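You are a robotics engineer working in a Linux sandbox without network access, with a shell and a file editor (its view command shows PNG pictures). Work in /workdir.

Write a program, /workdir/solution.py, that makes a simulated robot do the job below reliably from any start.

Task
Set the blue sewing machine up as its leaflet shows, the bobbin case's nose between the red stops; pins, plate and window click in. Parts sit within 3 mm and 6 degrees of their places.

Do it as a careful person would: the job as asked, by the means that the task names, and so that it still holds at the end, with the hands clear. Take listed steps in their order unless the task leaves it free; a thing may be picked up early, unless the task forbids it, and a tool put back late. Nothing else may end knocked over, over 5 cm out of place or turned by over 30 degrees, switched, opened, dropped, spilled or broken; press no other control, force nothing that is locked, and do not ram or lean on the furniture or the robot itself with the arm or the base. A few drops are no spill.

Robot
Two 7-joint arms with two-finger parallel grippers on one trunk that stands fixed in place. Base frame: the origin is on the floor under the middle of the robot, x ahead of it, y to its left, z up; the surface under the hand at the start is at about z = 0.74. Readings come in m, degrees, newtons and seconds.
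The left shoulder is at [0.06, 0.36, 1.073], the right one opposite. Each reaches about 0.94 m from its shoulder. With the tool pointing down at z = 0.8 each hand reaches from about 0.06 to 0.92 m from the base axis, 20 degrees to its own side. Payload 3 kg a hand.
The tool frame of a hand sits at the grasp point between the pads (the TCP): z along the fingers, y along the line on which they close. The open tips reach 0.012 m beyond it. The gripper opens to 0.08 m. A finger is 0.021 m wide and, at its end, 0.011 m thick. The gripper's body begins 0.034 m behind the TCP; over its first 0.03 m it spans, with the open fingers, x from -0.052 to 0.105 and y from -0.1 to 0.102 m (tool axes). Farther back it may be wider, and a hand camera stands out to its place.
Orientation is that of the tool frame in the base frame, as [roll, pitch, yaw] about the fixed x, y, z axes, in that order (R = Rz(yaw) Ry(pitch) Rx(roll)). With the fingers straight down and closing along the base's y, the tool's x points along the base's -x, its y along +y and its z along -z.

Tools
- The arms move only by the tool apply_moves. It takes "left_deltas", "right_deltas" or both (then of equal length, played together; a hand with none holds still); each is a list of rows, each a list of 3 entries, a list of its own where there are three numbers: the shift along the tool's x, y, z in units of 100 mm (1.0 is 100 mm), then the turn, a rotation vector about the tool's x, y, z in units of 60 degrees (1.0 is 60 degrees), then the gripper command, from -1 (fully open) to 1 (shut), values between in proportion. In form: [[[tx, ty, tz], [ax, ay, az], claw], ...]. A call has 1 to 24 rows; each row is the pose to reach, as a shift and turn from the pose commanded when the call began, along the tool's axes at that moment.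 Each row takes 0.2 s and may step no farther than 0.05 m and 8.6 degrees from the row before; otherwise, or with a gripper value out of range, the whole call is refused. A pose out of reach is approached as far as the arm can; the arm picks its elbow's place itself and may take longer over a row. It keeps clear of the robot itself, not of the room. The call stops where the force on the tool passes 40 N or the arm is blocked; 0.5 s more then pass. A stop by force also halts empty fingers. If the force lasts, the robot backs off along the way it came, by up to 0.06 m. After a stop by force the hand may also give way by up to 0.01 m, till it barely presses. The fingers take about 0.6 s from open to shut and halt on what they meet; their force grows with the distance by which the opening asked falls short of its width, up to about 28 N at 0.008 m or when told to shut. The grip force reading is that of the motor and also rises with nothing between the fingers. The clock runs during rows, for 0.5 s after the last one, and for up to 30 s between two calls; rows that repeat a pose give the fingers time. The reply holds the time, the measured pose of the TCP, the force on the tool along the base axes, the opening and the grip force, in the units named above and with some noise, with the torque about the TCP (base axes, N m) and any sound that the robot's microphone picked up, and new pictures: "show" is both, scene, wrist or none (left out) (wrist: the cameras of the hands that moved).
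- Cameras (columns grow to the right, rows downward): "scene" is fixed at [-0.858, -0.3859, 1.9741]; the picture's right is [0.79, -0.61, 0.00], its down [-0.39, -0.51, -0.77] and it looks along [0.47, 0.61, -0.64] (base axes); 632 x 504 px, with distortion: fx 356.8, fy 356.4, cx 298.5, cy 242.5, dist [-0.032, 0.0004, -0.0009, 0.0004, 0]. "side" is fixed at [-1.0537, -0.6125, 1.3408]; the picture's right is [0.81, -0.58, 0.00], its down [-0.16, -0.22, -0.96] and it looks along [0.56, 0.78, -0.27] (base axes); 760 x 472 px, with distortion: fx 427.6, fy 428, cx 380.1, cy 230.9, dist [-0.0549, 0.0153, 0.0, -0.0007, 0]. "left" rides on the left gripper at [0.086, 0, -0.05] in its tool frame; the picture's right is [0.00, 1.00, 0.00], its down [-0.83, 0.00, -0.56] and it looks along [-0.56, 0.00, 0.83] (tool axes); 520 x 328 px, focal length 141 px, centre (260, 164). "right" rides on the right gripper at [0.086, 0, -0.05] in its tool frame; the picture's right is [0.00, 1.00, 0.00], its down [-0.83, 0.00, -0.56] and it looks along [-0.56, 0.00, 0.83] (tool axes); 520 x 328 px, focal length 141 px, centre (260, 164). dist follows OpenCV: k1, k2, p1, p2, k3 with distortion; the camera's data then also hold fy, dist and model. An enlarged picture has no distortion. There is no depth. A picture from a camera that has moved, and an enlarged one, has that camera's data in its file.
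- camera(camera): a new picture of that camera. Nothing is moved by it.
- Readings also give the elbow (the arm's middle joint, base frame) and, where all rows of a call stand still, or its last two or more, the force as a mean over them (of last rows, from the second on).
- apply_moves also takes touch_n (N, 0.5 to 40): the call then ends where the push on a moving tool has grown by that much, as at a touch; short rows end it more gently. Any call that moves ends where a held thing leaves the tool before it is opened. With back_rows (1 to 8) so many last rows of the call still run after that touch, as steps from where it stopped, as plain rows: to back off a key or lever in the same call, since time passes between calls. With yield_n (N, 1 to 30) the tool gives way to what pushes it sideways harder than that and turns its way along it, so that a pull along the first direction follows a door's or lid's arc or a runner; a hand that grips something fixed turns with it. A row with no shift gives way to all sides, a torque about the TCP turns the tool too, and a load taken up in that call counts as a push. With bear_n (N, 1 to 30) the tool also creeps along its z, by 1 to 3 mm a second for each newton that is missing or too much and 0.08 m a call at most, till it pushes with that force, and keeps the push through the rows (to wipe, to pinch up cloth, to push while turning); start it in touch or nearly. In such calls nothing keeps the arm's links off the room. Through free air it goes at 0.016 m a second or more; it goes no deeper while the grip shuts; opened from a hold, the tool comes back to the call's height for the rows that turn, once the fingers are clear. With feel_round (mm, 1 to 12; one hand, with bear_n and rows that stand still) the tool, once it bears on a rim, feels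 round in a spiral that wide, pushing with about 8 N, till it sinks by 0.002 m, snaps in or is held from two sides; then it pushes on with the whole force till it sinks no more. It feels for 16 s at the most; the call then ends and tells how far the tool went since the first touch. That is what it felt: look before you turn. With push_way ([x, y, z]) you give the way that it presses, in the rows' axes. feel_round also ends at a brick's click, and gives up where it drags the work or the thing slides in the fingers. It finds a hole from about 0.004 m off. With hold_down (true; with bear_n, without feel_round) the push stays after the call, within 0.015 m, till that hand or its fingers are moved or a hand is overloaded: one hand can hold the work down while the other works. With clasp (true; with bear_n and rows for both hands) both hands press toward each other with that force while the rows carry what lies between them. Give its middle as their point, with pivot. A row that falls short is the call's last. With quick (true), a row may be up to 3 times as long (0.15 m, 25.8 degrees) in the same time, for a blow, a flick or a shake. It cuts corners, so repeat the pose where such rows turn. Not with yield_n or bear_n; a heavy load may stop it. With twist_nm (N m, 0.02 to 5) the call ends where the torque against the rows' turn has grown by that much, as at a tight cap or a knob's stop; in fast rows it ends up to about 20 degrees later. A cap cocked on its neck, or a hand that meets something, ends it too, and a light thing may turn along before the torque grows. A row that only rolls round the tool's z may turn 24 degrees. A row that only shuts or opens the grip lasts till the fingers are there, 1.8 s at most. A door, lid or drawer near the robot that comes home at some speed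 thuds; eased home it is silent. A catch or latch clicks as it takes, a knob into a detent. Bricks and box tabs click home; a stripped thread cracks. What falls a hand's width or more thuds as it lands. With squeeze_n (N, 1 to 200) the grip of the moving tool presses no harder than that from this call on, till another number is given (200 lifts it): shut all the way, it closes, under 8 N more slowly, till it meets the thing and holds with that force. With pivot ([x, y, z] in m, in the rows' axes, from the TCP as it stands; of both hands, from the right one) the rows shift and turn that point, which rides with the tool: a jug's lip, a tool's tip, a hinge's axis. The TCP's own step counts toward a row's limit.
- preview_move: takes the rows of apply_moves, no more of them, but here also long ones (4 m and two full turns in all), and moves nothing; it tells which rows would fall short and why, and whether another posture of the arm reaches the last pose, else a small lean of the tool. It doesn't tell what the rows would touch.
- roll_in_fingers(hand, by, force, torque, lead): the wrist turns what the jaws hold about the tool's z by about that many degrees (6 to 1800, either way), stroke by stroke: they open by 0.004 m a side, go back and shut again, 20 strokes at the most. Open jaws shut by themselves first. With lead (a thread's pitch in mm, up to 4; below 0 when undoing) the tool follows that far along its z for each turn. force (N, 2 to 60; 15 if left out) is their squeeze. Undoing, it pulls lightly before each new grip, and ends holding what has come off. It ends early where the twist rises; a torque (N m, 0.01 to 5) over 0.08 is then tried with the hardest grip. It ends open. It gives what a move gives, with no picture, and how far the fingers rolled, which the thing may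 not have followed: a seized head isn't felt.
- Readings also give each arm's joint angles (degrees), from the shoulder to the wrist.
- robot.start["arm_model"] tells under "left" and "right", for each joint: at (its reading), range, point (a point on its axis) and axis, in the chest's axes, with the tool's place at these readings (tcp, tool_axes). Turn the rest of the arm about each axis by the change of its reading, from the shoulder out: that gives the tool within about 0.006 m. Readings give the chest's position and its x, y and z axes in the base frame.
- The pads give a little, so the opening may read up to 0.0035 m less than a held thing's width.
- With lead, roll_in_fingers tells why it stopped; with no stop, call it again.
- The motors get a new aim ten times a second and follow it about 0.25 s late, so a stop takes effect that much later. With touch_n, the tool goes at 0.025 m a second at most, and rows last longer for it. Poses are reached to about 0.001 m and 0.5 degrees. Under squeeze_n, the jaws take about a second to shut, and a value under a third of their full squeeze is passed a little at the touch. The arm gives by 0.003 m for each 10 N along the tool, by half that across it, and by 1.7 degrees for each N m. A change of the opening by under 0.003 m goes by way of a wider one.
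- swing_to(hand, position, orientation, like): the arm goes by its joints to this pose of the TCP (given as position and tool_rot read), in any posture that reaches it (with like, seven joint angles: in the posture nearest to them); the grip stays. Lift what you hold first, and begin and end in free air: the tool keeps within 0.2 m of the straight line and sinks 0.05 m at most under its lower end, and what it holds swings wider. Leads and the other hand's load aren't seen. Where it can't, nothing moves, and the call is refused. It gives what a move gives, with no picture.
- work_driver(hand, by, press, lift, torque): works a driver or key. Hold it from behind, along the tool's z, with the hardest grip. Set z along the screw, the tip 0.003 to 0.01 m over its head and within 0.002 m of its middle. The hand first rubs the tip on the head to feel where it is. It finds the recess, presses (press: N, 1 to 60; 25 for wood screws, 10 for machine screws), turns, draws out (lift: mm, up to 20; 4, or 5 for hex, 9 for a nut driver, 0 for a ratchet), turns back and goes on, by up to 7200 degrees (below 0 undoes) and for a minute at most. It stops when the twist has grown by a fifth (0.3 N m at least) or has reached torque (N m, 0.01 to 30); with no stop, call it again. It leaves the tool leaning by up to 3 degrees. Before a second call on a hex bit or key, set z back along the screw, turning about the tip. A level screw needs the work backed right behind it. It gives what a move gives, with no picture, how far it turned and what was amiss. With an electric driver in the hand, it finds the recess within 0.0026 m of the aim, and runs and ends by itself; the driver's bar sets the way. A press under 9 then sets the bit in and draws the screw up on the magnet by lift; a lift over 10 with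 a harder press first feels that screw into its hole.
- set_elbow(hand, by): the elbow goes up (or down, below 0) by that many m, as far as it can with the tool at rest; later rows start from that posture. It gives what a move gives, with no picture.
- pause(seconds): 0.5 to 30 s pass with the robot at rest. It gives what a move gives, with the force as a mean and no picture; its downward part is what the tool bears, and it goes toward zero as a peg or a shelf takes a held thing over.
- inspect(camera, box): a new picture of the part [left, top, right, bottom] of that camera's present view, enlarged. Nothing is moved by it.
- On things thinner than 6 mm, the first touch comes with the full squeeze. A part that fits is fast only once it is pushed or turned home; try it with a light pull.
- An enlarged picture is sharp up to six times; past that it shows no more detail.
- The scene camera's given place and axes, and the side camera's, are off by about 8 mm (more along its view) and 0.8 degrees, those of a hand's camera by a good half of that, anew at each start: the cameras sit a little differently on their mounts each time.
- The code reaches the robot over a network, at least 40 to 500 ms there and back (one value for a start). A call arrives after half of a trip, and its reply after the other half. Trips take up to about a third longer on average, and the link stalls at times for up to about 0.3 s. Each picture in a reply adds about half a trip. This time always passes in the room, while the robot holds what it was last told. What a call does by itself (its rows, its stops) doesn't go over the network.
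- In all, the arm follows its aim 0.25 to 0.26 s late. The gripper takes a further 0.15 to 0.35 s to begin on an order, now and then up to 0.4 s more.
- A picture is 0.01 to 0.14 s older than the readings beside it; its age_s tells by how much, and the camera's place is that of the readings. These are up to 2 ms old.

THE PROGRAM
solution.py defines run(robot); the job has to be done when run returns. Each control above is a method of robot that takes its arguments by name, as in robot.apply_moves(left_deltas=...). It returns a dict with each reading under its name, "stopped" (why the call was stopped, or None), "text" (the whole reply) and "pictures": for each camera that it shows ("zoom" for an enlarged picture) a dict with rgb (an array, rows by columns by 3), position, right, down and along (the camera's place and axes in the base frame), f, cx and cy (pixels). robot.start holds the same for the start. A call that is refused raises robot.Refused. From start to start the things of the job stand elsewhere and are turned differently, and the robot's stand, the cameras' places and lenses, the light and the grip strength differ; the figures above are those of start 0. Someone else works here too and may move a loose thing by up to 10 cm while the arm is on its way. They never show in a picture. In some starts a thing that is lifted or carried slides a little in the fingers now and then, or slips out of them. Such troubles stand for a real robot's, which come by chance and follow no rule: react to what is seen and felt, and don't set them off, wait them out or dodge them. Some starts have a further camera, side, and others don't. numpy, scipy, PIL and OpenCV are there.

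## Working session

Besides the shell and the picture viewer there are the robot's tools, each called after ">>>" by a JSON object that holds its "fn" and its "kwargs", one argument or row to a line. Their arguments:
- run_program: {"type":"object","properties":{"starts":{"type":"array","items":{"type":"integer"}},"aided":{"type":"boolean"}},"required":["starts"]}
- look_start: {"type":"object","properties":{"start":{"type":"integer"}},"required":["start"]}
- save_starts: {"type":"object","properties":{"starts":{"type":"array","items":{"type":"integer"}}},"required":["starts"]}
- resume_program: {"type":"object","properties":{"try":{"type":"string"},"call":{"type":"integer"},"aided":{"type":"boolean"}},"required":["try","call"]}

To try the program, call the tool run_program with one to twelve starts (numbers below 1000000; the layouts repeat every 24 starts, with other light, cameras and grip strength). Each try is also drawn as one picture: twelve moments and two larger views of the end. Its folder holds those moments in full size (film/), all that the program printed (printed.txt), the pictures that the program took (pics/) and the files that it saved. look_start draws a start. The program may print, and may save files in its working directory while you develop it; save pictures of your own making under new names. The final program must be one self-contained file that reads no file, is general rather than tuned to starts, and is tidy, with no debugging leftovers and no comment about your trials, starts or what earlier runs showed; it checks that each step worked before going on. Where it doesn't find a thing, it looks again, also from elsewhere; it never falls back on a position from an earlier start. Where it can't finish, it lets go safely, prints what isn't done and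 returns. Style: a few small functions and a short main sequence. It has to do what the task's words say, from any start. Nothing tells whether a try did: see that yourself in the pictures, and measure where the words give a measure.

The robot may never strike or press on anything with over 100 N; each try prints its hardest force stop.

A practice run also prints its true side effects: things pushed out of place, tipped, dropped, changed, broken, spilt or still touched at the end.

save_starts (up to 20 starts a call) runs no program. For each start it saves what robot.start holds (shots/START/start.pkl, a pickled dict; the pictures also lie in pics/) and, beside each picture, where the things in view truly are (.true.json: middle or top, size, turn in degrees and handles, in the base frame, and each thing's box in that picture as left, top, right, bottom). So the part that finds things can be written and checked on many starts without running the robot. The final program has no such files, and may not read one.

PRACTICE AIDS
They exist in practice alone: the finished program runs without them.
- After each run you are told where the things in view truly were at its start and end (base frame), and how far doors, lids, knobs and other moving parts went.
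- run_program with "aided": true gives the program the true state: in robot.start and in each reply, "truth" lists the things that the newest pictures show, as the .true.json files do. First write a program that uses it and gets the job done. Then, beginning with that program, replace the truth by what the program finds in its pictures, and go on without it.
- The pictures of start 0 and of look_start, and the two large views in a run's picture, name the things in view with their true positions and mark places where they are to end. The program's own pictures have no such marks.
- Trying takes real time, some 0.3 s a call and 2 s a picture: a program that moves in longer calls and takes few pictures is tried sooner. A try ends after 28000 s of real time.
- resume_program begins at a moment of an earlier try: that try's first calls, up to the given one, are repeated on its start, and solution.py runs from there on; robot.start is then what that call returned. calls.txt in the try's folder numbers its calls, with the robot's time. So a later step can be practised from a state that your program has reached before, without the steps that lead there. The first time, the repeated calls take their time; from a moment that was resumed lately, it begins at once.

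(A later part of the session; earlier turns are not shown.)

>>> {"fn": "run_program", "kwargs": {
  "starts": [253,254,255,256,257,258,259,260,261,262]
}}

```text
start 253: the program ran to its end; ended at 1174 s after 498 calls; force stops 0; side effects: none; picture: runs/076_start253/film.png
truly, at the start (base frame, m): rotary hook middle [0.59, -0.017, 0.746], turned -153.0 degrees; bobbin case middle [0.557, 0.095, 0.746], turned 12.0 degrees; wound bobbin middle [0.614, 0.2, 0.746], turned -70.0 degrees; bare bobbin middle [0.582, 0.289, 0.746], turned -177.0 degrees; flat-bed attachment middle [0.803, 0.251, 0.766], turned -88.0 degrees; spool felt middle [0.691, 0.08, 0.755], turned -96.0 degrees; spool felt middle [0.684, 0.011, 0.755], turned -96.0 degrees; sewing cone middle [0.516, 0.221, 0.788], turned -39.0 degrees; thread spool middle [0.526, -0.025, 0.768], turned -88.0 degrees; spool holder middle [0.498, 0.132, 0.746], turned -63.0 degrees; hook plate middle [0.704, 0.215, 0.755], turned -96.0 degrees; bobbin window middle [0.696, 0.135, 0.758], turned -96.0 degrees; spool pin middle [0.8, 0.047, 0.793], turned -86.0 degrees; spool pin middle [0.804, -0.008, 0.793], turned -86.0 degrees; blue sewing machine stitch dial middle [0.665, -0.362, 0.875], turned to 0.0 degrees (shut 0.0, open 240.0); blue sewing machine handwheel middle [0.708, -0.424, 0.925], turned to 0.0 degrees (shut 0.0, open 360.0)
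truly, at the end (base frame, m): rotary hook middle [0.639, -0.145, 0.793], turned -45.0 degrees; bobbin case middle [0.644, -0.145, 0.797], turned -90.0 degrees; wound bobbin middle [0.64, -0.145, 0.8], turned 68.0 degrees; bare bobbin middle [0.697, -0.378, 0.989], turned -131.0 degrees; flat-bed attachment middle [0.585, -0.176, 0.786], turned -90.0 degrees; spool felt middle [0.71, -0.231, 0.982], turned -140.0 degrees; spool felt middle [0.71, -0.31, 0.982], turned -6.0 degrees; sewing cone middle [0.71, -0.23, 1.032], turned -98.0 degrees; thread spool middle [0.71, -0.31, 1.012], turned 31.0 degrees; spool holder middle [0.71, -0.31, 1.046], turned 12.0 degrees; hook plate middle [0.64, -0.145, 0.81], turned -90.0 degrees; bobbin window middle [0.64, -0.145, 0.815], turned 90.0 degrees; spool pin middle [0.71, -0.31, 1.009], turned 60.0 degrees; spool pin middle [0.71, -0.23, 1.009], turned 140.0 degrees; blue sewing machine handwheel middle [0.708, -0.424, 0.925], turned to -0.0 degrees (shut 0.0, open 360.0); blue sewing machine stitch dial middle [0.665, -0.362, 0.875], turned to 0.0 degrees (shut 0.0, open 240.0)
truly, parts that move: blue sewing machine stitch dial turns from 0 (shut) to 240 (open) degrees: 0 at the start, 0 to 0 on the way, 0 at the end; blue sewing machine handwheel turns from 0 (shut) to 360 (open) degrees: 0 at the start, 0 to 0 on the way, -0 at the end

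start 254: the program ran to its end; ended at 990 s after 526 calls; force stops 0; side effects: none; picture: runs/076_start254/film.png
truly, at the start (base frame, m): rotary hook middle [0.737, -0.026, 0.746], turned -128.0 degrees; bobbin case middle [0.635, 0.047, 0.746], turned -93.0 degrees; wound bobbin middle [0.564, 0.065, 0.746], turned -81.0 degrees; bare bobbin middle [0.68, 0.254, 0.746], turned 4.0 degrees; flat-bed attachment middle [0.857, 0.265, 0.766], turned -80.0 degrees; spool felt middle [0.751, 0.138, 0.755], turned -92.0 degrees; spool felt middle [0.748, 0.069, 0.755], turned -92.0 degrees; sewing cone middle [0.649, 0.343, 0.788], turned 11.0 degrees; thread spool middle [0.848, 0.135, 0.768], turned 87.0 degrees; spool holder middle [0.579, 0.135, 0.746], turned -27.0 degrees; hook plate middle [0.757, 0.273, 0.755], turned -92.0 degrees; bobbin window middle [0.753, 0.193, 0.758], turned -92.0 degrees; spool pin middle [0.895, 0.022, 0.793], turned -102.0 degrees; spool pin middle [0.883, -0.031, 0.793], turned -102.0 degrees; blue sewing machine stitch dial middle [0.715, -0.362, 0.875], turned to 0.0 degrees (shut 0.0, open 240.0); blue sewing machine handwheel middle [0.758, -0.424, 0.925], turned to 0.0 degrees (shut 0.0, open 360.0)
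truly, at the end (base frame, m): rotary hook middle [0.69, -0.145, 0.793], turned -54.0 degrees; bobbin case middle [0.695, -0.145, 0.797], turned -90.0 degrees; wound bobbin middle [0.69, -0.144, 0.8], turned -68.0 degrees; bare bobbin middle [0.747, -0.378, 0.989], turned 49.0 degrees; flat-bed attachment middle [0.635, -0.175, 0.786], turned 90.0 degrees; spool felt middle [0.76, -0.231, 0.982], turned 147.0 degrees; spool felt middle [0.76, -0.31, 0.982], turned 132.0 degrees; sewing cone middle [0.76, -0.23, 1.032], turned 41.0 degrees; thread spool middle [0.76, -0.31, 1.012], turned 87.0 degrees; spool holder middle [0.76, -0.31, 1.046], turned 19.0 degrees; hook plate middle [0.69, -0.145, 0.81], turned -90.0 degrees; bobbin window middle [0.69, -0.145, 0.815], turned -90.0 degrees; spool pin middle [0.76, -0.31, 1.01], turned 74.0 degrees; spool pin middle [0.76, -0.23, 1.009], turned 115.0 degrees; blue sewing machine handwheel middle [0.758, -0.424, 0.925], turned to 0.0 degrees (shut 0.0, open 360.0); blue sewing machine stitch dial middle [0.715, -0.362, 0.875], turned to 0.0 degrees (shut 0.0, open 240.0)
truly, parts that move: blue sewing machine stitch dial turns from 0 (shut) to 240 (open) degrees: 0 at the start, 0 to 0 on the way, 0 at the end; blue sewing machine handwheel turns from 0 (shut) to 360 (open) degrees: 0 at the start, 0 to 0 on the way, 0 at the end

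start 255: the program ran to its end; ended at 997 s after 525 calls; force stops 0; side effects: none; picture: runs/076_start255/film.png
truly, at the start (base frame, m): rotary hook middle [0.587, -0.086, 0.746], turned 120.0 degrees; bobbin case middle [0.565, 0.033, 0.746], turned -20.0 degrees; wound bobbin middle [0.602, 0.135, 0.746], turned -105.0 degrees; bare bobbin middle [0.512, 0.21, 0.746], turned -83.0 degrees; flat-bed attachment middle [0.8, 0.156, 0.766], turned 85.0 degrees; spool felt middle [0.693, 0.107, 0.755], turned -97.0 degrees; spool felt middle [0.684, 0.038, 0.755], turned -97.0 degrees; sewing cone middle [0.589, 0.258, 0.788], turned -76.0 degrees; thread spool middle [0.735, -0.067, 0.768], turned -29.0 degrees; spool holder middle [0.521, 0.1, 0.746], turned 155.0 degrees; hook plate middle [0.71, 0.241, 0.755], turned -97.0 degrees; bobbin window middle [0.7, 0.162, 0.758], turned -97.0 degrees; spool pin middle [0.817, -0.018, 0.793], turned -94.0 degrees; blue sewing machine middle [0.658, -0.3, 0.869], turned -90.0 degrees; blue sewing machine stitch dial middle [0.665, -0.412, 0.875], turned to 0.0 degrees (shut 0.0, open 240.0); blue sewing machine handwheel middle [0.708, -0.474, 0.925], turned to 0.0 degrees (shut 0.0, open 360.0)
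truly, at the end (base frame, m): rotary hook middle [0.639, -0.195, 0.793], turned -162.0 degrees; bobbin case middle [0.644, -0.195, 0.797], turned -90.0 degrees; wound bobbin middle [0.638, -0.194, 0.8], turned -136.0 degrees; bare bobbin middle [0.697, -0.428, 0.989], turned 20.0 degrees; flat-bed attachment middle [0.585, -0.225, 0.786], turned 90.0 degrees; spool felt middle [0.71, -0.36, 0.982], turned 96.0 degrees; spool felt middle [0.71, -0.28, 0.982], turned -157.0 degrees; sewing cone middle [0.71, -0.28, 1.032], turned -166.0 degrees; thread spool middle [0.71, -0.359, 1.012], turned 120.0 degrees; spool holder middle [0.71, -0.36, 1.046], turned -24.0 degrees; hook plate middle [0.64, -0.195, 0.81], turned -90.0 degrees; bobbin window middle [0.64, -0.195, 0.815], turned -91.0 degrees; spool pin middle [0.71, -0.36, 1.009], turned 119.0 degrees; spool pin middle [0.71, -0.28, 1.009], turned 105.0 degrees; blue sewing machine handwheel middle [0.708, -0.474, 0.925], turned to 0.0 degrees (shut 0.0, open 360.0); blue sewing machine stitch dial middle [0.665, -0.412, 0.875], turned to 0.0 degrees (shut 0.0, open 240.0)
truly, parts that move: blue sewing machine stitch dial turns from 0 (shut) to 240 (open) degrees: 0 at the start, 0 to 0 on the way, 0 at the end; blue sewing machine handwheel turns from 0 (shut) to 360 (open) degrees: 0 at the start, 0 to 0 on the way, 0 at the end
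Trying again: the hook slipped out of the fingers.
Trying again: the bobbin case slipped out of the fingers.
Trying again: the right hand was stopped: out of reach.

start 256: the program ran to its end; ended at 1111 s after 591 calls; force stops 0; side effects: none; picture: runs/076_start256/film.png
truly, at the start (base frame, m): rotary hook middle [0.51, 0.028, 0.746], turned -134.0 degrees; bobbin case middle [0.58, 0.054, 0.746], turned -51.0 degrees; wound bobbin middle [0.522, 0.096, 0.746], turned 66.0 degrees; bare bobbin middle [0.568, 0.273, 0.746], turned -128.0 degrees; flat-bed attachment middle [0.802, 0.201, 0.766], turned -89.0 degrees; spool felt middle [0.696, 0.148, 0.755], turned -90.0 degrees; spool felt middle [0.695, 0.078, 0.755], turned -90.0 degrees; sewing cone middle [0.597, -0.035, 0.788], turned 21.0 degrees; thread spool middle [0.819, -0.09, 0.768], turned -120.0 degrees; spool holder middle [0.617, 0.181, 0.746], turned -40.0 degrees; hook plate middle [0.696, 0.283, 0.755], turned -90.0 degrees; bobbin window middle [0.696, 0.203, 0.758], turned -90.0 degrees; spool pin middle [0.792, 0.04, 0.793], turned -92.0 degrees; spool pin middle [0.791, -0.015, 0.793], turned -92.0 degrees; blue sewing machine stitch dial middle [0.665, -0.362, 0.875], turned to 0.0 degrees (shut 0.0, open 240.0); blue sewing machine middle [0.658, -0.25, 0.869], turned -90.0 degrees
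truly, at the end (base frame, m): rotary hook middle [0.64, -0.145, 0.793], turned 2.0 degrees; bobbin case middle [0.646, -0.146, 0.797], turned -88.0 degrees; wound bobbin middle [0.641, -0.146, 0.8], turned -111.0 degrees; bare bobbin middle [0.697, -0.378, 0.989], turned -54.0 degrees; flat-bed attachment middle [0.585, -0.176, 0.786], turned -90.0 degrees; spool felt middle [0.71, -0.31, 0.982], turned 90.0 degrees; spool felt middle [0.71, -0.229, 0.982], turned -120.0 degrees; sewing cone middle [0.711, -0.23, 1.032], turned 118.0 degrees; thread spool middle [0.71, -0.31, 1.012], turned -47.0 degrees; spool holder middle [0.711, -0.31, 1.046], turned 66.0 degrees; hook plate middle [0.64, -0.145, 0.81], turned -90.0 degrees; bobbin window middle [0.64, -0.145, 0.815], turned -90.0 degrees; spool pin middle [0.71, -0.31, 1.01], turned 60.0 degrees; spool pin middle [0.71, -0.23, 1.009], turned 135.0 degrees; blue sewing machine handwheel middle [0.708, -0.424, 0.925], turned to -0.0 degrees (shut 0.0, open 360.0); blue sewing machine stitch dial middle [0.665, -0.362, 0.875], turned to 0.0 degrees (shut 0.0, open 240.0)
truly, parts that move: blue sewing machine stitch dial turns from 0 (shut) to 240 (open) degrees: 0 at the start, 0 to 0 on the way, 0 at the end; blue sewing machine handwheel turns from 0 (shut) to 360 (open) degrees: 0 at the start, 0 to 0 on the way, -0 at the end
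Trying again: the wound bobbin slipped out of the fingers.

start 257: the program ran to its end; ended at 984 s after 528 calls; force stops 0; side effects: none; picture: runs/076_start257/film.png
truly, at the start (base frame, m): rotary hook middle [0.614, 0.229, 0.746], turned 5.0 degrees; bobbin case middle [0.667, -0.046, 0.746], turned 177.0 degrees; wound bobbin middle [0.626, 0.028, 0.746], turned 180.0 degrees; bare bobbin middle [0.582, 0.1, 0.746], turned -61.0 degrees; flat-bed attachment middle [0.821, 0.215, 0.766], turned -71.0 degrees; spool felt middle [0.705, 0.114, 0.755], turned -95.0 degrees; spool felt middle [0.699, 0.044, 0.755], turned -95.0 degrees; sewing cone middle [0.596, 0.311, 0.788], turned 68.0 degrees; thread spool middle [0.807, -0.13, 0.768], turned 154.0 degrees; spool holder middle [0.576, 0.0, 0.746], turned -43.0 degrees; hook plate middle [0.717, 0.249, 0.755], turned -95.0 degrees; bobbin window middle [0.71, 0.169, 0.758], turned -95.0 degrees; spool pin middle [0.795, 0.03, 0.793], turned -90.0 degrees; spool pin middle [0.795, -0.025, 0.793], turned -90.0 degrees; blue sewing machine middle [0.658, -0.3, 0.869], turned -90.0 degrees; blue sewing machine stitch dial middle [0.665, -0.412, 0.875], turned to 0.0 degrees (shut 0.0, open 240.0)
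truly, at the end (base frame, m): rotary hook middle [0.64, -0.195, 0.793], turned -38.0 degrees; bobbin case middle [0.645, -0.195, 0.797], turned -88.0 degrees; wound bobbin middle [0.64, -0.195, 0.8], turned 180.0 degrees; bare bobbin middle [0.697, -0.428, 0.989], turned 74.0 degrees; flat-bed attachment middle [0.585, -0.225, 0.786], turned -90.0 degrees; spool felt middle [0.71, -0.36, 0.982], turned 91.0 degrees; spool felt middle [0.709, -0.28, 0.982], turned -125.0 degrees; sewing cone middle [0.709, -0.279, 1.032], turned 68.0 degrees; thread spool middle [0.71, -0.36, 1.012], turned -42.0 degrees; spool holder middle [0.71, -0.36, 1.046], turned 137.0 degrees; hook plate middle [0.64, -0.195, 0.81], turned -90.0 degrees; bobbin window middle [0.64, -0.195, 0.815], turned -91.0 degrees; spool pin middle [0.71, -0.36, 1.009], turned 63.0 degrees; spool pin middle [0.71, -0.28, 1.009], turned 135.0 degrees; blue sewing machine handwheel middle [0.708, -0.474, 0.925], turned to 0.0 degrees (shut 0.0, open 360.0); blue sewing machine stitch dial middle [0.665, -0.412, 0.875], turned to 0.0 degrees (shut 0.0, open 240.0)
truly, parts that move: blue sewing machine stitch dial turns from 0 (shut) to 240 (open) degrees: 0 at the start, 0 to 0 on the way, 0 at the end; blue sewing machine handwheel turns from 0 (shut) to 360 (open) degrees: 0 at the start, 0 to 0 on the way, 0 at the end

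start 258: the program ran to its end; ended at 1238 s after 602 calls; force stops 0; side effects: none; picture: runs/076_start258/film.png
truly, at the start (base frame, m): rotary hook middle [0.562, -0.002, 0.746], turned -48.0 degrees; bobbin case middle [0.565, 0.091, 0.746], turned 111.0 degrees; wound bobbin middle [0.596, 0.178, 0.746], turned 0.0 degrees; bare bobbin middle [0.604, 0.324, 0.746], turned 42.0 degrees; flat-bed attachment middle [0.784, 0.282, 0.766], turned -96.0 degrees; spool felt middle [0.683, 0.097, 0.755], turned -94.0 degrees; spool felt middle [0.679, 0.027, 0.755], turned -94.0 degrees; sewing cone middle [0.536, 0.266, 0.788], turned -58.0 degrees; thread spool middle [0.809, -0.136, 0.768], turned 70.0 degrees; spool holder middle [0.546, 0.176, 0.746], turned 124.0 degrees; hook plate middle [0.692, 0.231, 0.755], turned -94.0 degrees; bobbin window middle [0.687, 0.151, 0.758], turned -94.0 degrees; spool pin middle [0.775, 0.068, 0.793], turned -87.0 degrees; spool pin middle [0.778, 0.013, 0.793], turned -87.0 degrees; blue sewing machine stitch dial middle [0.665, -0.362, 0.875], turned to 0.0 degrees (shut 0.0, open 240.0); blue sewing machine middle [0.658, -0.25, 0.869], turned -90.0 degrees
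truly, at the end (base frame, m): rotary hook middle [0.64, -0.145, 0.793], turned -46.0 degrees; bobbin case middle [0.645, -0.145, 0.797], turned -87.0 degrees; wound bobbin middle [0.639, -0.146, 0.8], turned -14.0 degrees; bare bobbin middle [0.697, -0.378, 0.989], turned 87.0 degrees; flat-bed attachment middle [0.585, -0.175, 0.786], turned -90.0 degrees; spool felt middle [0.71, -0.231, 0.982], turned -138.0 degrees; spool felt middle [0.71, -0.311, 0.982], turned -64.0 degrees; sewing cone middle [0.711, -0.23, 1.032], turned -157.0 degrees; thread spool middle [0.71, -0.31, 1.012], turned 137.0 degrees; spool holder middle [0.709, -0.31, 1.046], turned 168.0 degrees; hook plate middle [0.64, -0.145, 0.81], turned -90.0 degrees; bobbin window middle [0.64, -0.145, 0.815], turned 90.0 degrees; spool pin middle [0.71, -0.31, 1.009], turned 60.0 degrees; spool pin middle [0.71, -0.23, 1.009], turned 160.0 degrees; blue sewing machine handwheel middle [0.708, -0.424, 0.925], turned to -0.0 degrees (shut 0.0, open 360.0); blue sewing machine stitch dial middle [0.665, -0.362, 0.875], turned to 0.0 degrees (shut 0.0, open 240.0)
truly, parts that move: blue sewing machine stitch dial turns from 0 (shut) to 240 (open) degrees: 0 at the start, 0 to 0 on the way, 0 at the end; blue sewing machine handwheel turns from 0 (shut) to 360 (open) degrees: 0 at the start, 0 to 0 on the way, -0 at the end
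Trying again: the fingers missed the wound bobbin.
Trying again: the attachment slipped out of the fingers.

start 259: the program ran to its end; ended at 3384 s after 1984 calls; force stops 0; side effects: none; picture: runs/076_start259/film.png
truly, at the start (base frame, m): rotary hook middle [0.607, -0.006, 0.746], turned -30.0 degrees; bobbin case middle [0.619, 0.07, 0.746], turned -148.0 degrees; wound bobbin middle [0.621, 0.133, 0.746], turned -166.0 degrees; bare bobbin middle [0.58, 0.223, 0.746], turned -83.0 degrees; flat-bed attachment middle [0.786, 0.194, 0.766], turned 93.0 degrees; spool felt middle [0.697, 0.044, 0.755], turned -90.0 degrees; spool felt middle [0.697, -0.026, 0.755], turned -90.0 degrees; sewing cone middle [0.524, 0.14, 0.788], turned 28.0 degrees; thread spool middle [0.532, -0.051, 0.768], turned -84.0 degrees; spool holder middle [0.598, -0.093, 0.746], turned 171.0 degrees; hook plate middle [0.697, 0.179, 0.755], turned -90.0 degrees; bobbin window middle [0.697, 0.099, 0.758], turned -90.0 degrees; spool pin middle [0.777, 0.003, 0.793], turned -70.0 degrees; spool pin middle [0.796, -0.049, 0.793], turned -70.0 degrees; blue sewing machine stitch dial middle [0.665, -0.412, 0.875], turned to 0.0 degrees (shut 0.0, open 240.0); blue sewing machine handwheel middle [0.708, -0.474, 0.925], turned to 0.0 degrees (shut 0.0, open 360.0)
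truly, at the end (base frame, m): rotary hook middle [0.638, -0.195, 0.793], turned 60.0 degrees; bobbin case middle [0.643, -0.196, 0.797], turned -90.0 degrees; wound bobbin middle [0.636, -0.196, 0.8], turned 22.0 degrees; bare bobbin middle [0.58, 0.223, 0.746], turned -83.0 degrees; flat-bed attachment middle [0.786, 0.194, 0.766], turned 93.0 degrees; spool felt middle [0.697, 0.044, 0.755], turned -90.0 degrees; spool felt middle [0.697, -0.026, 0.755], turned -90.0 degrees; sewing cone middle [0.524, 0.14, 0.788], turned 28.0 degrees; thread spool middle [0.532, -0.051, 0.768], turned -84.0 degrees; spool holder middle [0.598, -0.093, 0.746], turned 171.0 degrees; hook plate middle [0.598, -0.201, 0.787], turned -93.0 degrees; bobbin window middle [0.697, 0.099, 0.758], turned -90.0 degrees; spool pin middle [0.777, 0.003, 0.793], turned -70.0 degrees; spool pin middle [0.796, -0.049, 0.793], turned -70.0 degrees; blue sewing machine handwheel middle [0.708, -0.473, 0.925], turned to -0.0 degrees (shut 0.0, open 360.0); blue sewing machine stitch dial middle [0.665, -0.412, 0.875], turned to 0.0 degrees (shut 0.0, open 240.0)
truly, parts that move: blue sewing machine stitch dial turns from 0 (shut) to 240 (open) degrees: 0 at the start, 0 to 0 on the way, 0 at the end; blue sewing machine handwheel turns from 0 (shut) to 360 (open) degrees: 0 at the start, 0 to 0 on the way, -0 at the end
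Trying again: the plate is not home.
Trying again: neither hand can get at the plate.
Trying again: the plate is not home.
Trying again: neither hand can get at the plate.
Trying again: the plate is not home.
Trying again: neither hand can get at the plate.
Trying again: the plate is not home.
Trying again: neither hand can get at the plate.
Trying again: the plate is not home.
Trying again: neither hand can get at the plate.
Stopped: the plate could not be fitted. Not fitted: plate, window, attachment, right pin, left pin, left felt, right felt, spool, cone, bare bobbin, spool holder.

start 260: the program ran to its end; ended at 969 s after 532 calls; force stops 0; side effects: none; picture: runs/076_start260/film.png
truly, at the start (base frame, m): rotary hook middle [0.53, 0.25, 0.746], turned -45.0 degrees; bobbin case middle [0.596, 0.156, 0.746], turned -47.0 degrees; wound bobbin middle [0.542, 0.184, 0.746], turned -101.0 degrees; bare bobbin middle [0.616, 0.269, 0.746], turned -126.0 degrees; flat-bed attachment middle [0.799, 0.312, 0.766], turned -103.0 degrees; spool felt middle [0.701, 0.208, 0.755], turned -85.0 degrees; spool felt middle [0.707, 0.138, 0.755], turned -85.0 degrees; sewing cone middle [0.597, 0.361, 0.788], turned 34.0 degrees; thread spool middle [0.585, 0.07, 0.768], turned 146.0 degrees; spool holder middle [0.662, 0.05, 0.746], turned 161.0 degrees; hook plate middle [0.69, 0.342, 0.755], turned -85.0 degrees; bobbin window middle [0.696, 0.263, 0.758], turned -85.0 degrees; spool pin middle [0.788, 0.127, 0.793], turned -92.0 degrees; spool pin middle [0.786, 0.072, 0.793], turned -92.0 degrees; blue sewing machine stitch dial middle [0.665, -0.312, 0.875], turned to 0.0 degrees (shut 0.0, open 240.0); blue sewing machine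 middle [0.658, -0.2, 0.869], turned -90.0 degrees
truly, at the end (base frame, m): rotary hook middle [0.64, -0.095, 0.793], turned -74.0 degrees; bobbin case middle [0.644, -0.095, 0.797], turned -87.0 degrees; wound bobbin middle [0.639, -0.095, 0.8], turned 4.0 degrees; bare bobbin middle [0.697, -0.328, 0.989], turned -80.0 degrees; flat-bed attachment middle [0.585, -0.124, 0.786], turned -90.0 degrees; spool felt middle [0.71, -0.26, 0.982], turned -79.0 degrees; spool felt middle [0.71, -0.18, 0.982], turned 45.0 degrees; sewing cone middle [0.709, -0.181, 1.032], turned -101.0 degrees; thread spool middle [0.71, -0.26, 1.012], turned -140.0 degrees; spool holder middle [0.709, -0.26, 1.046], turned -155.0 degrees; hook plate middle [0.64, -0.095, 0.81], turned 90.0 degrees; bobbin window middle [0.64, -0.095, 0.815], turned -90.0 degrees; spool pin middle [0.71, -0.26, 1.01], turned 149.0 degrees; spool pin middle [0.71, -0.18, 1.009], turned -180.0 degrees; blue sewing machine handwheel middle [0.708, -0.374, 0.925], turned to -0.0 degrees (shut 0.0, open 360.0); blue sewing machine stitch dial middle [0.665, -0.312, 0.875], turned to 0.0 degrees (shut 0.0, open 240.0)
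truly, parts that move: blue sewing machine stitch dial turns from 0 (shut) to 240 (open) degrees: 0 at the start, 0 to 0 on the way, 0 at the end; blue sewing machine handwheel turns from 0 (shut) to 360 (open) degrees: 0 at the start, 0 to 0 on the way, -0 at the end

start 261: the program ran to its end; ended at 1096 s after 485 calls; force stops 0; side effects: none; picture: runs/076_start261/film.png
truly, at the start (base frame, m): rotary hook middle [0.593, 0.292, 0.746], turned -119.0 degrees; bobbin case middle [0.581, 0.004, 0.746], turned -73.0 degrees; wound bobbin middle [0.55, 0.12, 0.746], turned -57.0 degrees; bare bobbin middle [0.596, 0.222, 0.746], turned 150.0 degrees; flat-bed attachment middle [0.787, 0.179, 0.766], turned -87.0 degrees; spool felt middle [0.684, 0.103, 0.755], turned -94.0 degrees; spool felt middle [0.68, 0.033, 0.755], turned -94.0 degrees; sewing cone middle [0.574, -0.073, 0.788], turned -121.0 degrees; thread spool middle [0.795, 0.051, 0.768], turned -42.0 degrees; spool holder middle [0.602, 0.067, 0.746], turned 73.0 degrees; hook plate middle [0.692, 0.237, 0.755], turned -94.0 degrees; bobbin window middle [0.687, 0.158, 0.758], turned -94.0 degrees; spool pin middle [0.808, -0.072, 0.793], turned -68.0 degrees; spool pin middle [0.829, -0.123, 0.793], turned -68.0 degrees; blue sewing machine stitch dial middle [0.665, -0.412, 0.875], turned to 0.0 degrees (shut 0.0, open 240.0); blue sewing machine middle [0.658, -0.3, 0.869], turned -90.0 degrees
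truly, at the end (base frame, m): rotary hook middle [0.64, -0.195, 0.793], turned -149.0 degrees; bobbin case middle [0.646, -0.196, 0.797], turned -90.0 degrees; wound bobbin middle [0.641, -0.196, 0.8], turned -61.0 degrees; bare bobbin middle [0.697, -0.428, 0.989], turned -110.0 degrees; flat-bed attachment middle [0.585, -0.225, 0.786], turned -90.0 degrees; spool felt middle [0.711, -0.28, 0.982], turned 162.0 degrees; spool felt middle [0.71, -0.36, 0.982], turned -64.0 degrees; sewing cone middle [0.709, -0.28, 1.032], turned -91.0 degrees; thread spool middle [0.71, -0.361, 1.012], turned 32.0 degrees; spool holder middle [0.711, -0.361, 1.046], turned -107.0 degrees; hook plate middle [0.64, -0.195, 0.81], turned -90.0 degrees; bobbin window middle [0.64, -0.195, 0.815], turned -90.0 degrees; spool pin middle [0.71, -0.36, 1.01], turned 155.0 degrees; spool pin middle [0.71, -0.28, 1.009], turned 168.0 degrees; blue sewing machine handwheel middle [0.708, -0.474, 0.925], turned to -0.0 degrees (shut 0.0, open 360.0); blue sewing machine stitch dial middle [0.665, -0.412, 0.875], turned to 0.0 degrees (shut 0.0, open 240.0)
truly, parts that move: blue sewing machine stitch dial turns from 0 (shut) to 240 (open) degrees: 0 at the start, 0 to 0 on the way, 0 at the end; blue sewing machine handwheel turns from 0 (shut) to 360 (open) degrees: 0 at the start, 0 to 0 on the way, -0 at the end

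start 262: the program ran to its end; ended at 1409 s after 854 calls; force stops 0; side effects: none; picture: runs/076_start262/film.png
truly, at the start (base frame, m): rotary hook middle [0.57, 0.393, 0.746], turned -80.0 degrees; bobbin case middle [0.609, 0.071, 0.746], turned -160.0 degrees; wound bobbin middle [0.564, 0.22, 0.746], turned -106.0 degrees; bare bobbin middle [0.616, 0.26, 0.746], turned -82.0 degrees; flat-bed attachment middle [0.844, 0.293, 0.766], turned -83.0 degrees; spool felt middle [0.744, 0.149, 0.755], turned -93.0 degrees; spool felt middle [0.74, 0.079, 0.755], turned -93.0 degrees; sewing cone middle [0.662, 0.388, 0.788], turned -160.0 degrees; thread spool middle [0.549, -0.013, 0.768], turned -69.0 degrees; spool holder middle [0.653, 0.173, 0.746], turned -87.0 degrees; hook plate middle [0.752, 0.284, 0.755], turned -93.0 degrees; bobbin window middle [0.747, 0.204, 0.758], turned -93.0 degrees; spool pin middle [0.866, 0.097, 0.793], turned -106.0 degrees; spool pin middle [0.851, 0.044, 0.793], turned -106.0 degrees; blue sewing machine stitch dial middle [0.715, -0.312, 0.875], turned to 0.0 degrees (shut 0.0, open 240.0); blue sewing machine middle [0.708, -0.2, 0.869], turned -90.0 degrees
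truly, at the end (base frame, m): rotary hook middle [0.689, -0.095, 0.793], turned -119.0 degrees; bobbin case middle [0.694, -0.094, 0.797], turned -90.0 degrees; wound bobbin middle [0.687, -0.094, 0.8], turned -140.0 degrees; bare bobbin middle [0.616, 0.26, 0.746], turned -82.0 degrees; flat-bed attachment middle [0.844, 0.293, 0.766], turned -83.0 degrees; spool felt middle [0.744, 0.149, 0.755], turned -93.0 degrees; spool felt middle [0.74, 0.079, 0.755], turned -93.0 degrees; sewing cone middle [0.662, 0.388, 0.788], turned -160.0 degrees; thread spool middle [0.549, -0.013, 0.768], turned -69.0 degrees; spool holder middle [0.653, 0.173, 0.746], turned -87.0 degrees; hook plate middle [0.69, -0.095, 0.81], turned -90.0 degrees; bobbin window middle [0.703, -0.094, 0.817], turned -93.0 degrees; spool pin middle [0.866, 0.097, 0.793], turned -106.0 degrees; spool pin middle [0.851, 0.044, 0.793], turned -106.0 degrees; blue sewing machine handwheel middle [0.758, -0.374, 0.925], turned to 0.0 degrees (shut 0.0, open 360.0); blue sewing machine stitch dial middle [0.715, -0.312, 0.875], turned to 0.0 degrees (shut 0.0, open 240.0)
truly, parts that move: blue sewing machine stitch dial turns from 0 (shut) to 240 (open) degrees: 0 at the start, 0 to 0 on the way, 0 at the end; blue sewing machine handwheel turns from 0 (shut) to 360 (open) degrees: 0 at the start, 0 to 0 on the way, 0 at the end
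Trying again: the fingers missed the window.
Trying again: the window is not home.
Trying again: the fingers missed the window.
Trying again: the window is not home.
Trying again: the window lies otherwise than it seemed.
Trying again: the window is not home.
Trying again: neither hand can get at the window.
Trying again: the window is not home.
Trying again: neither hand can get at the window.
Trying again: neither hand can get at the window.
Stopped: the window could not be fitted. Not fitted: window, attachment, right pin, left pin, left felt, right felt, spool, cone, bare bobbin, spool holder.
```

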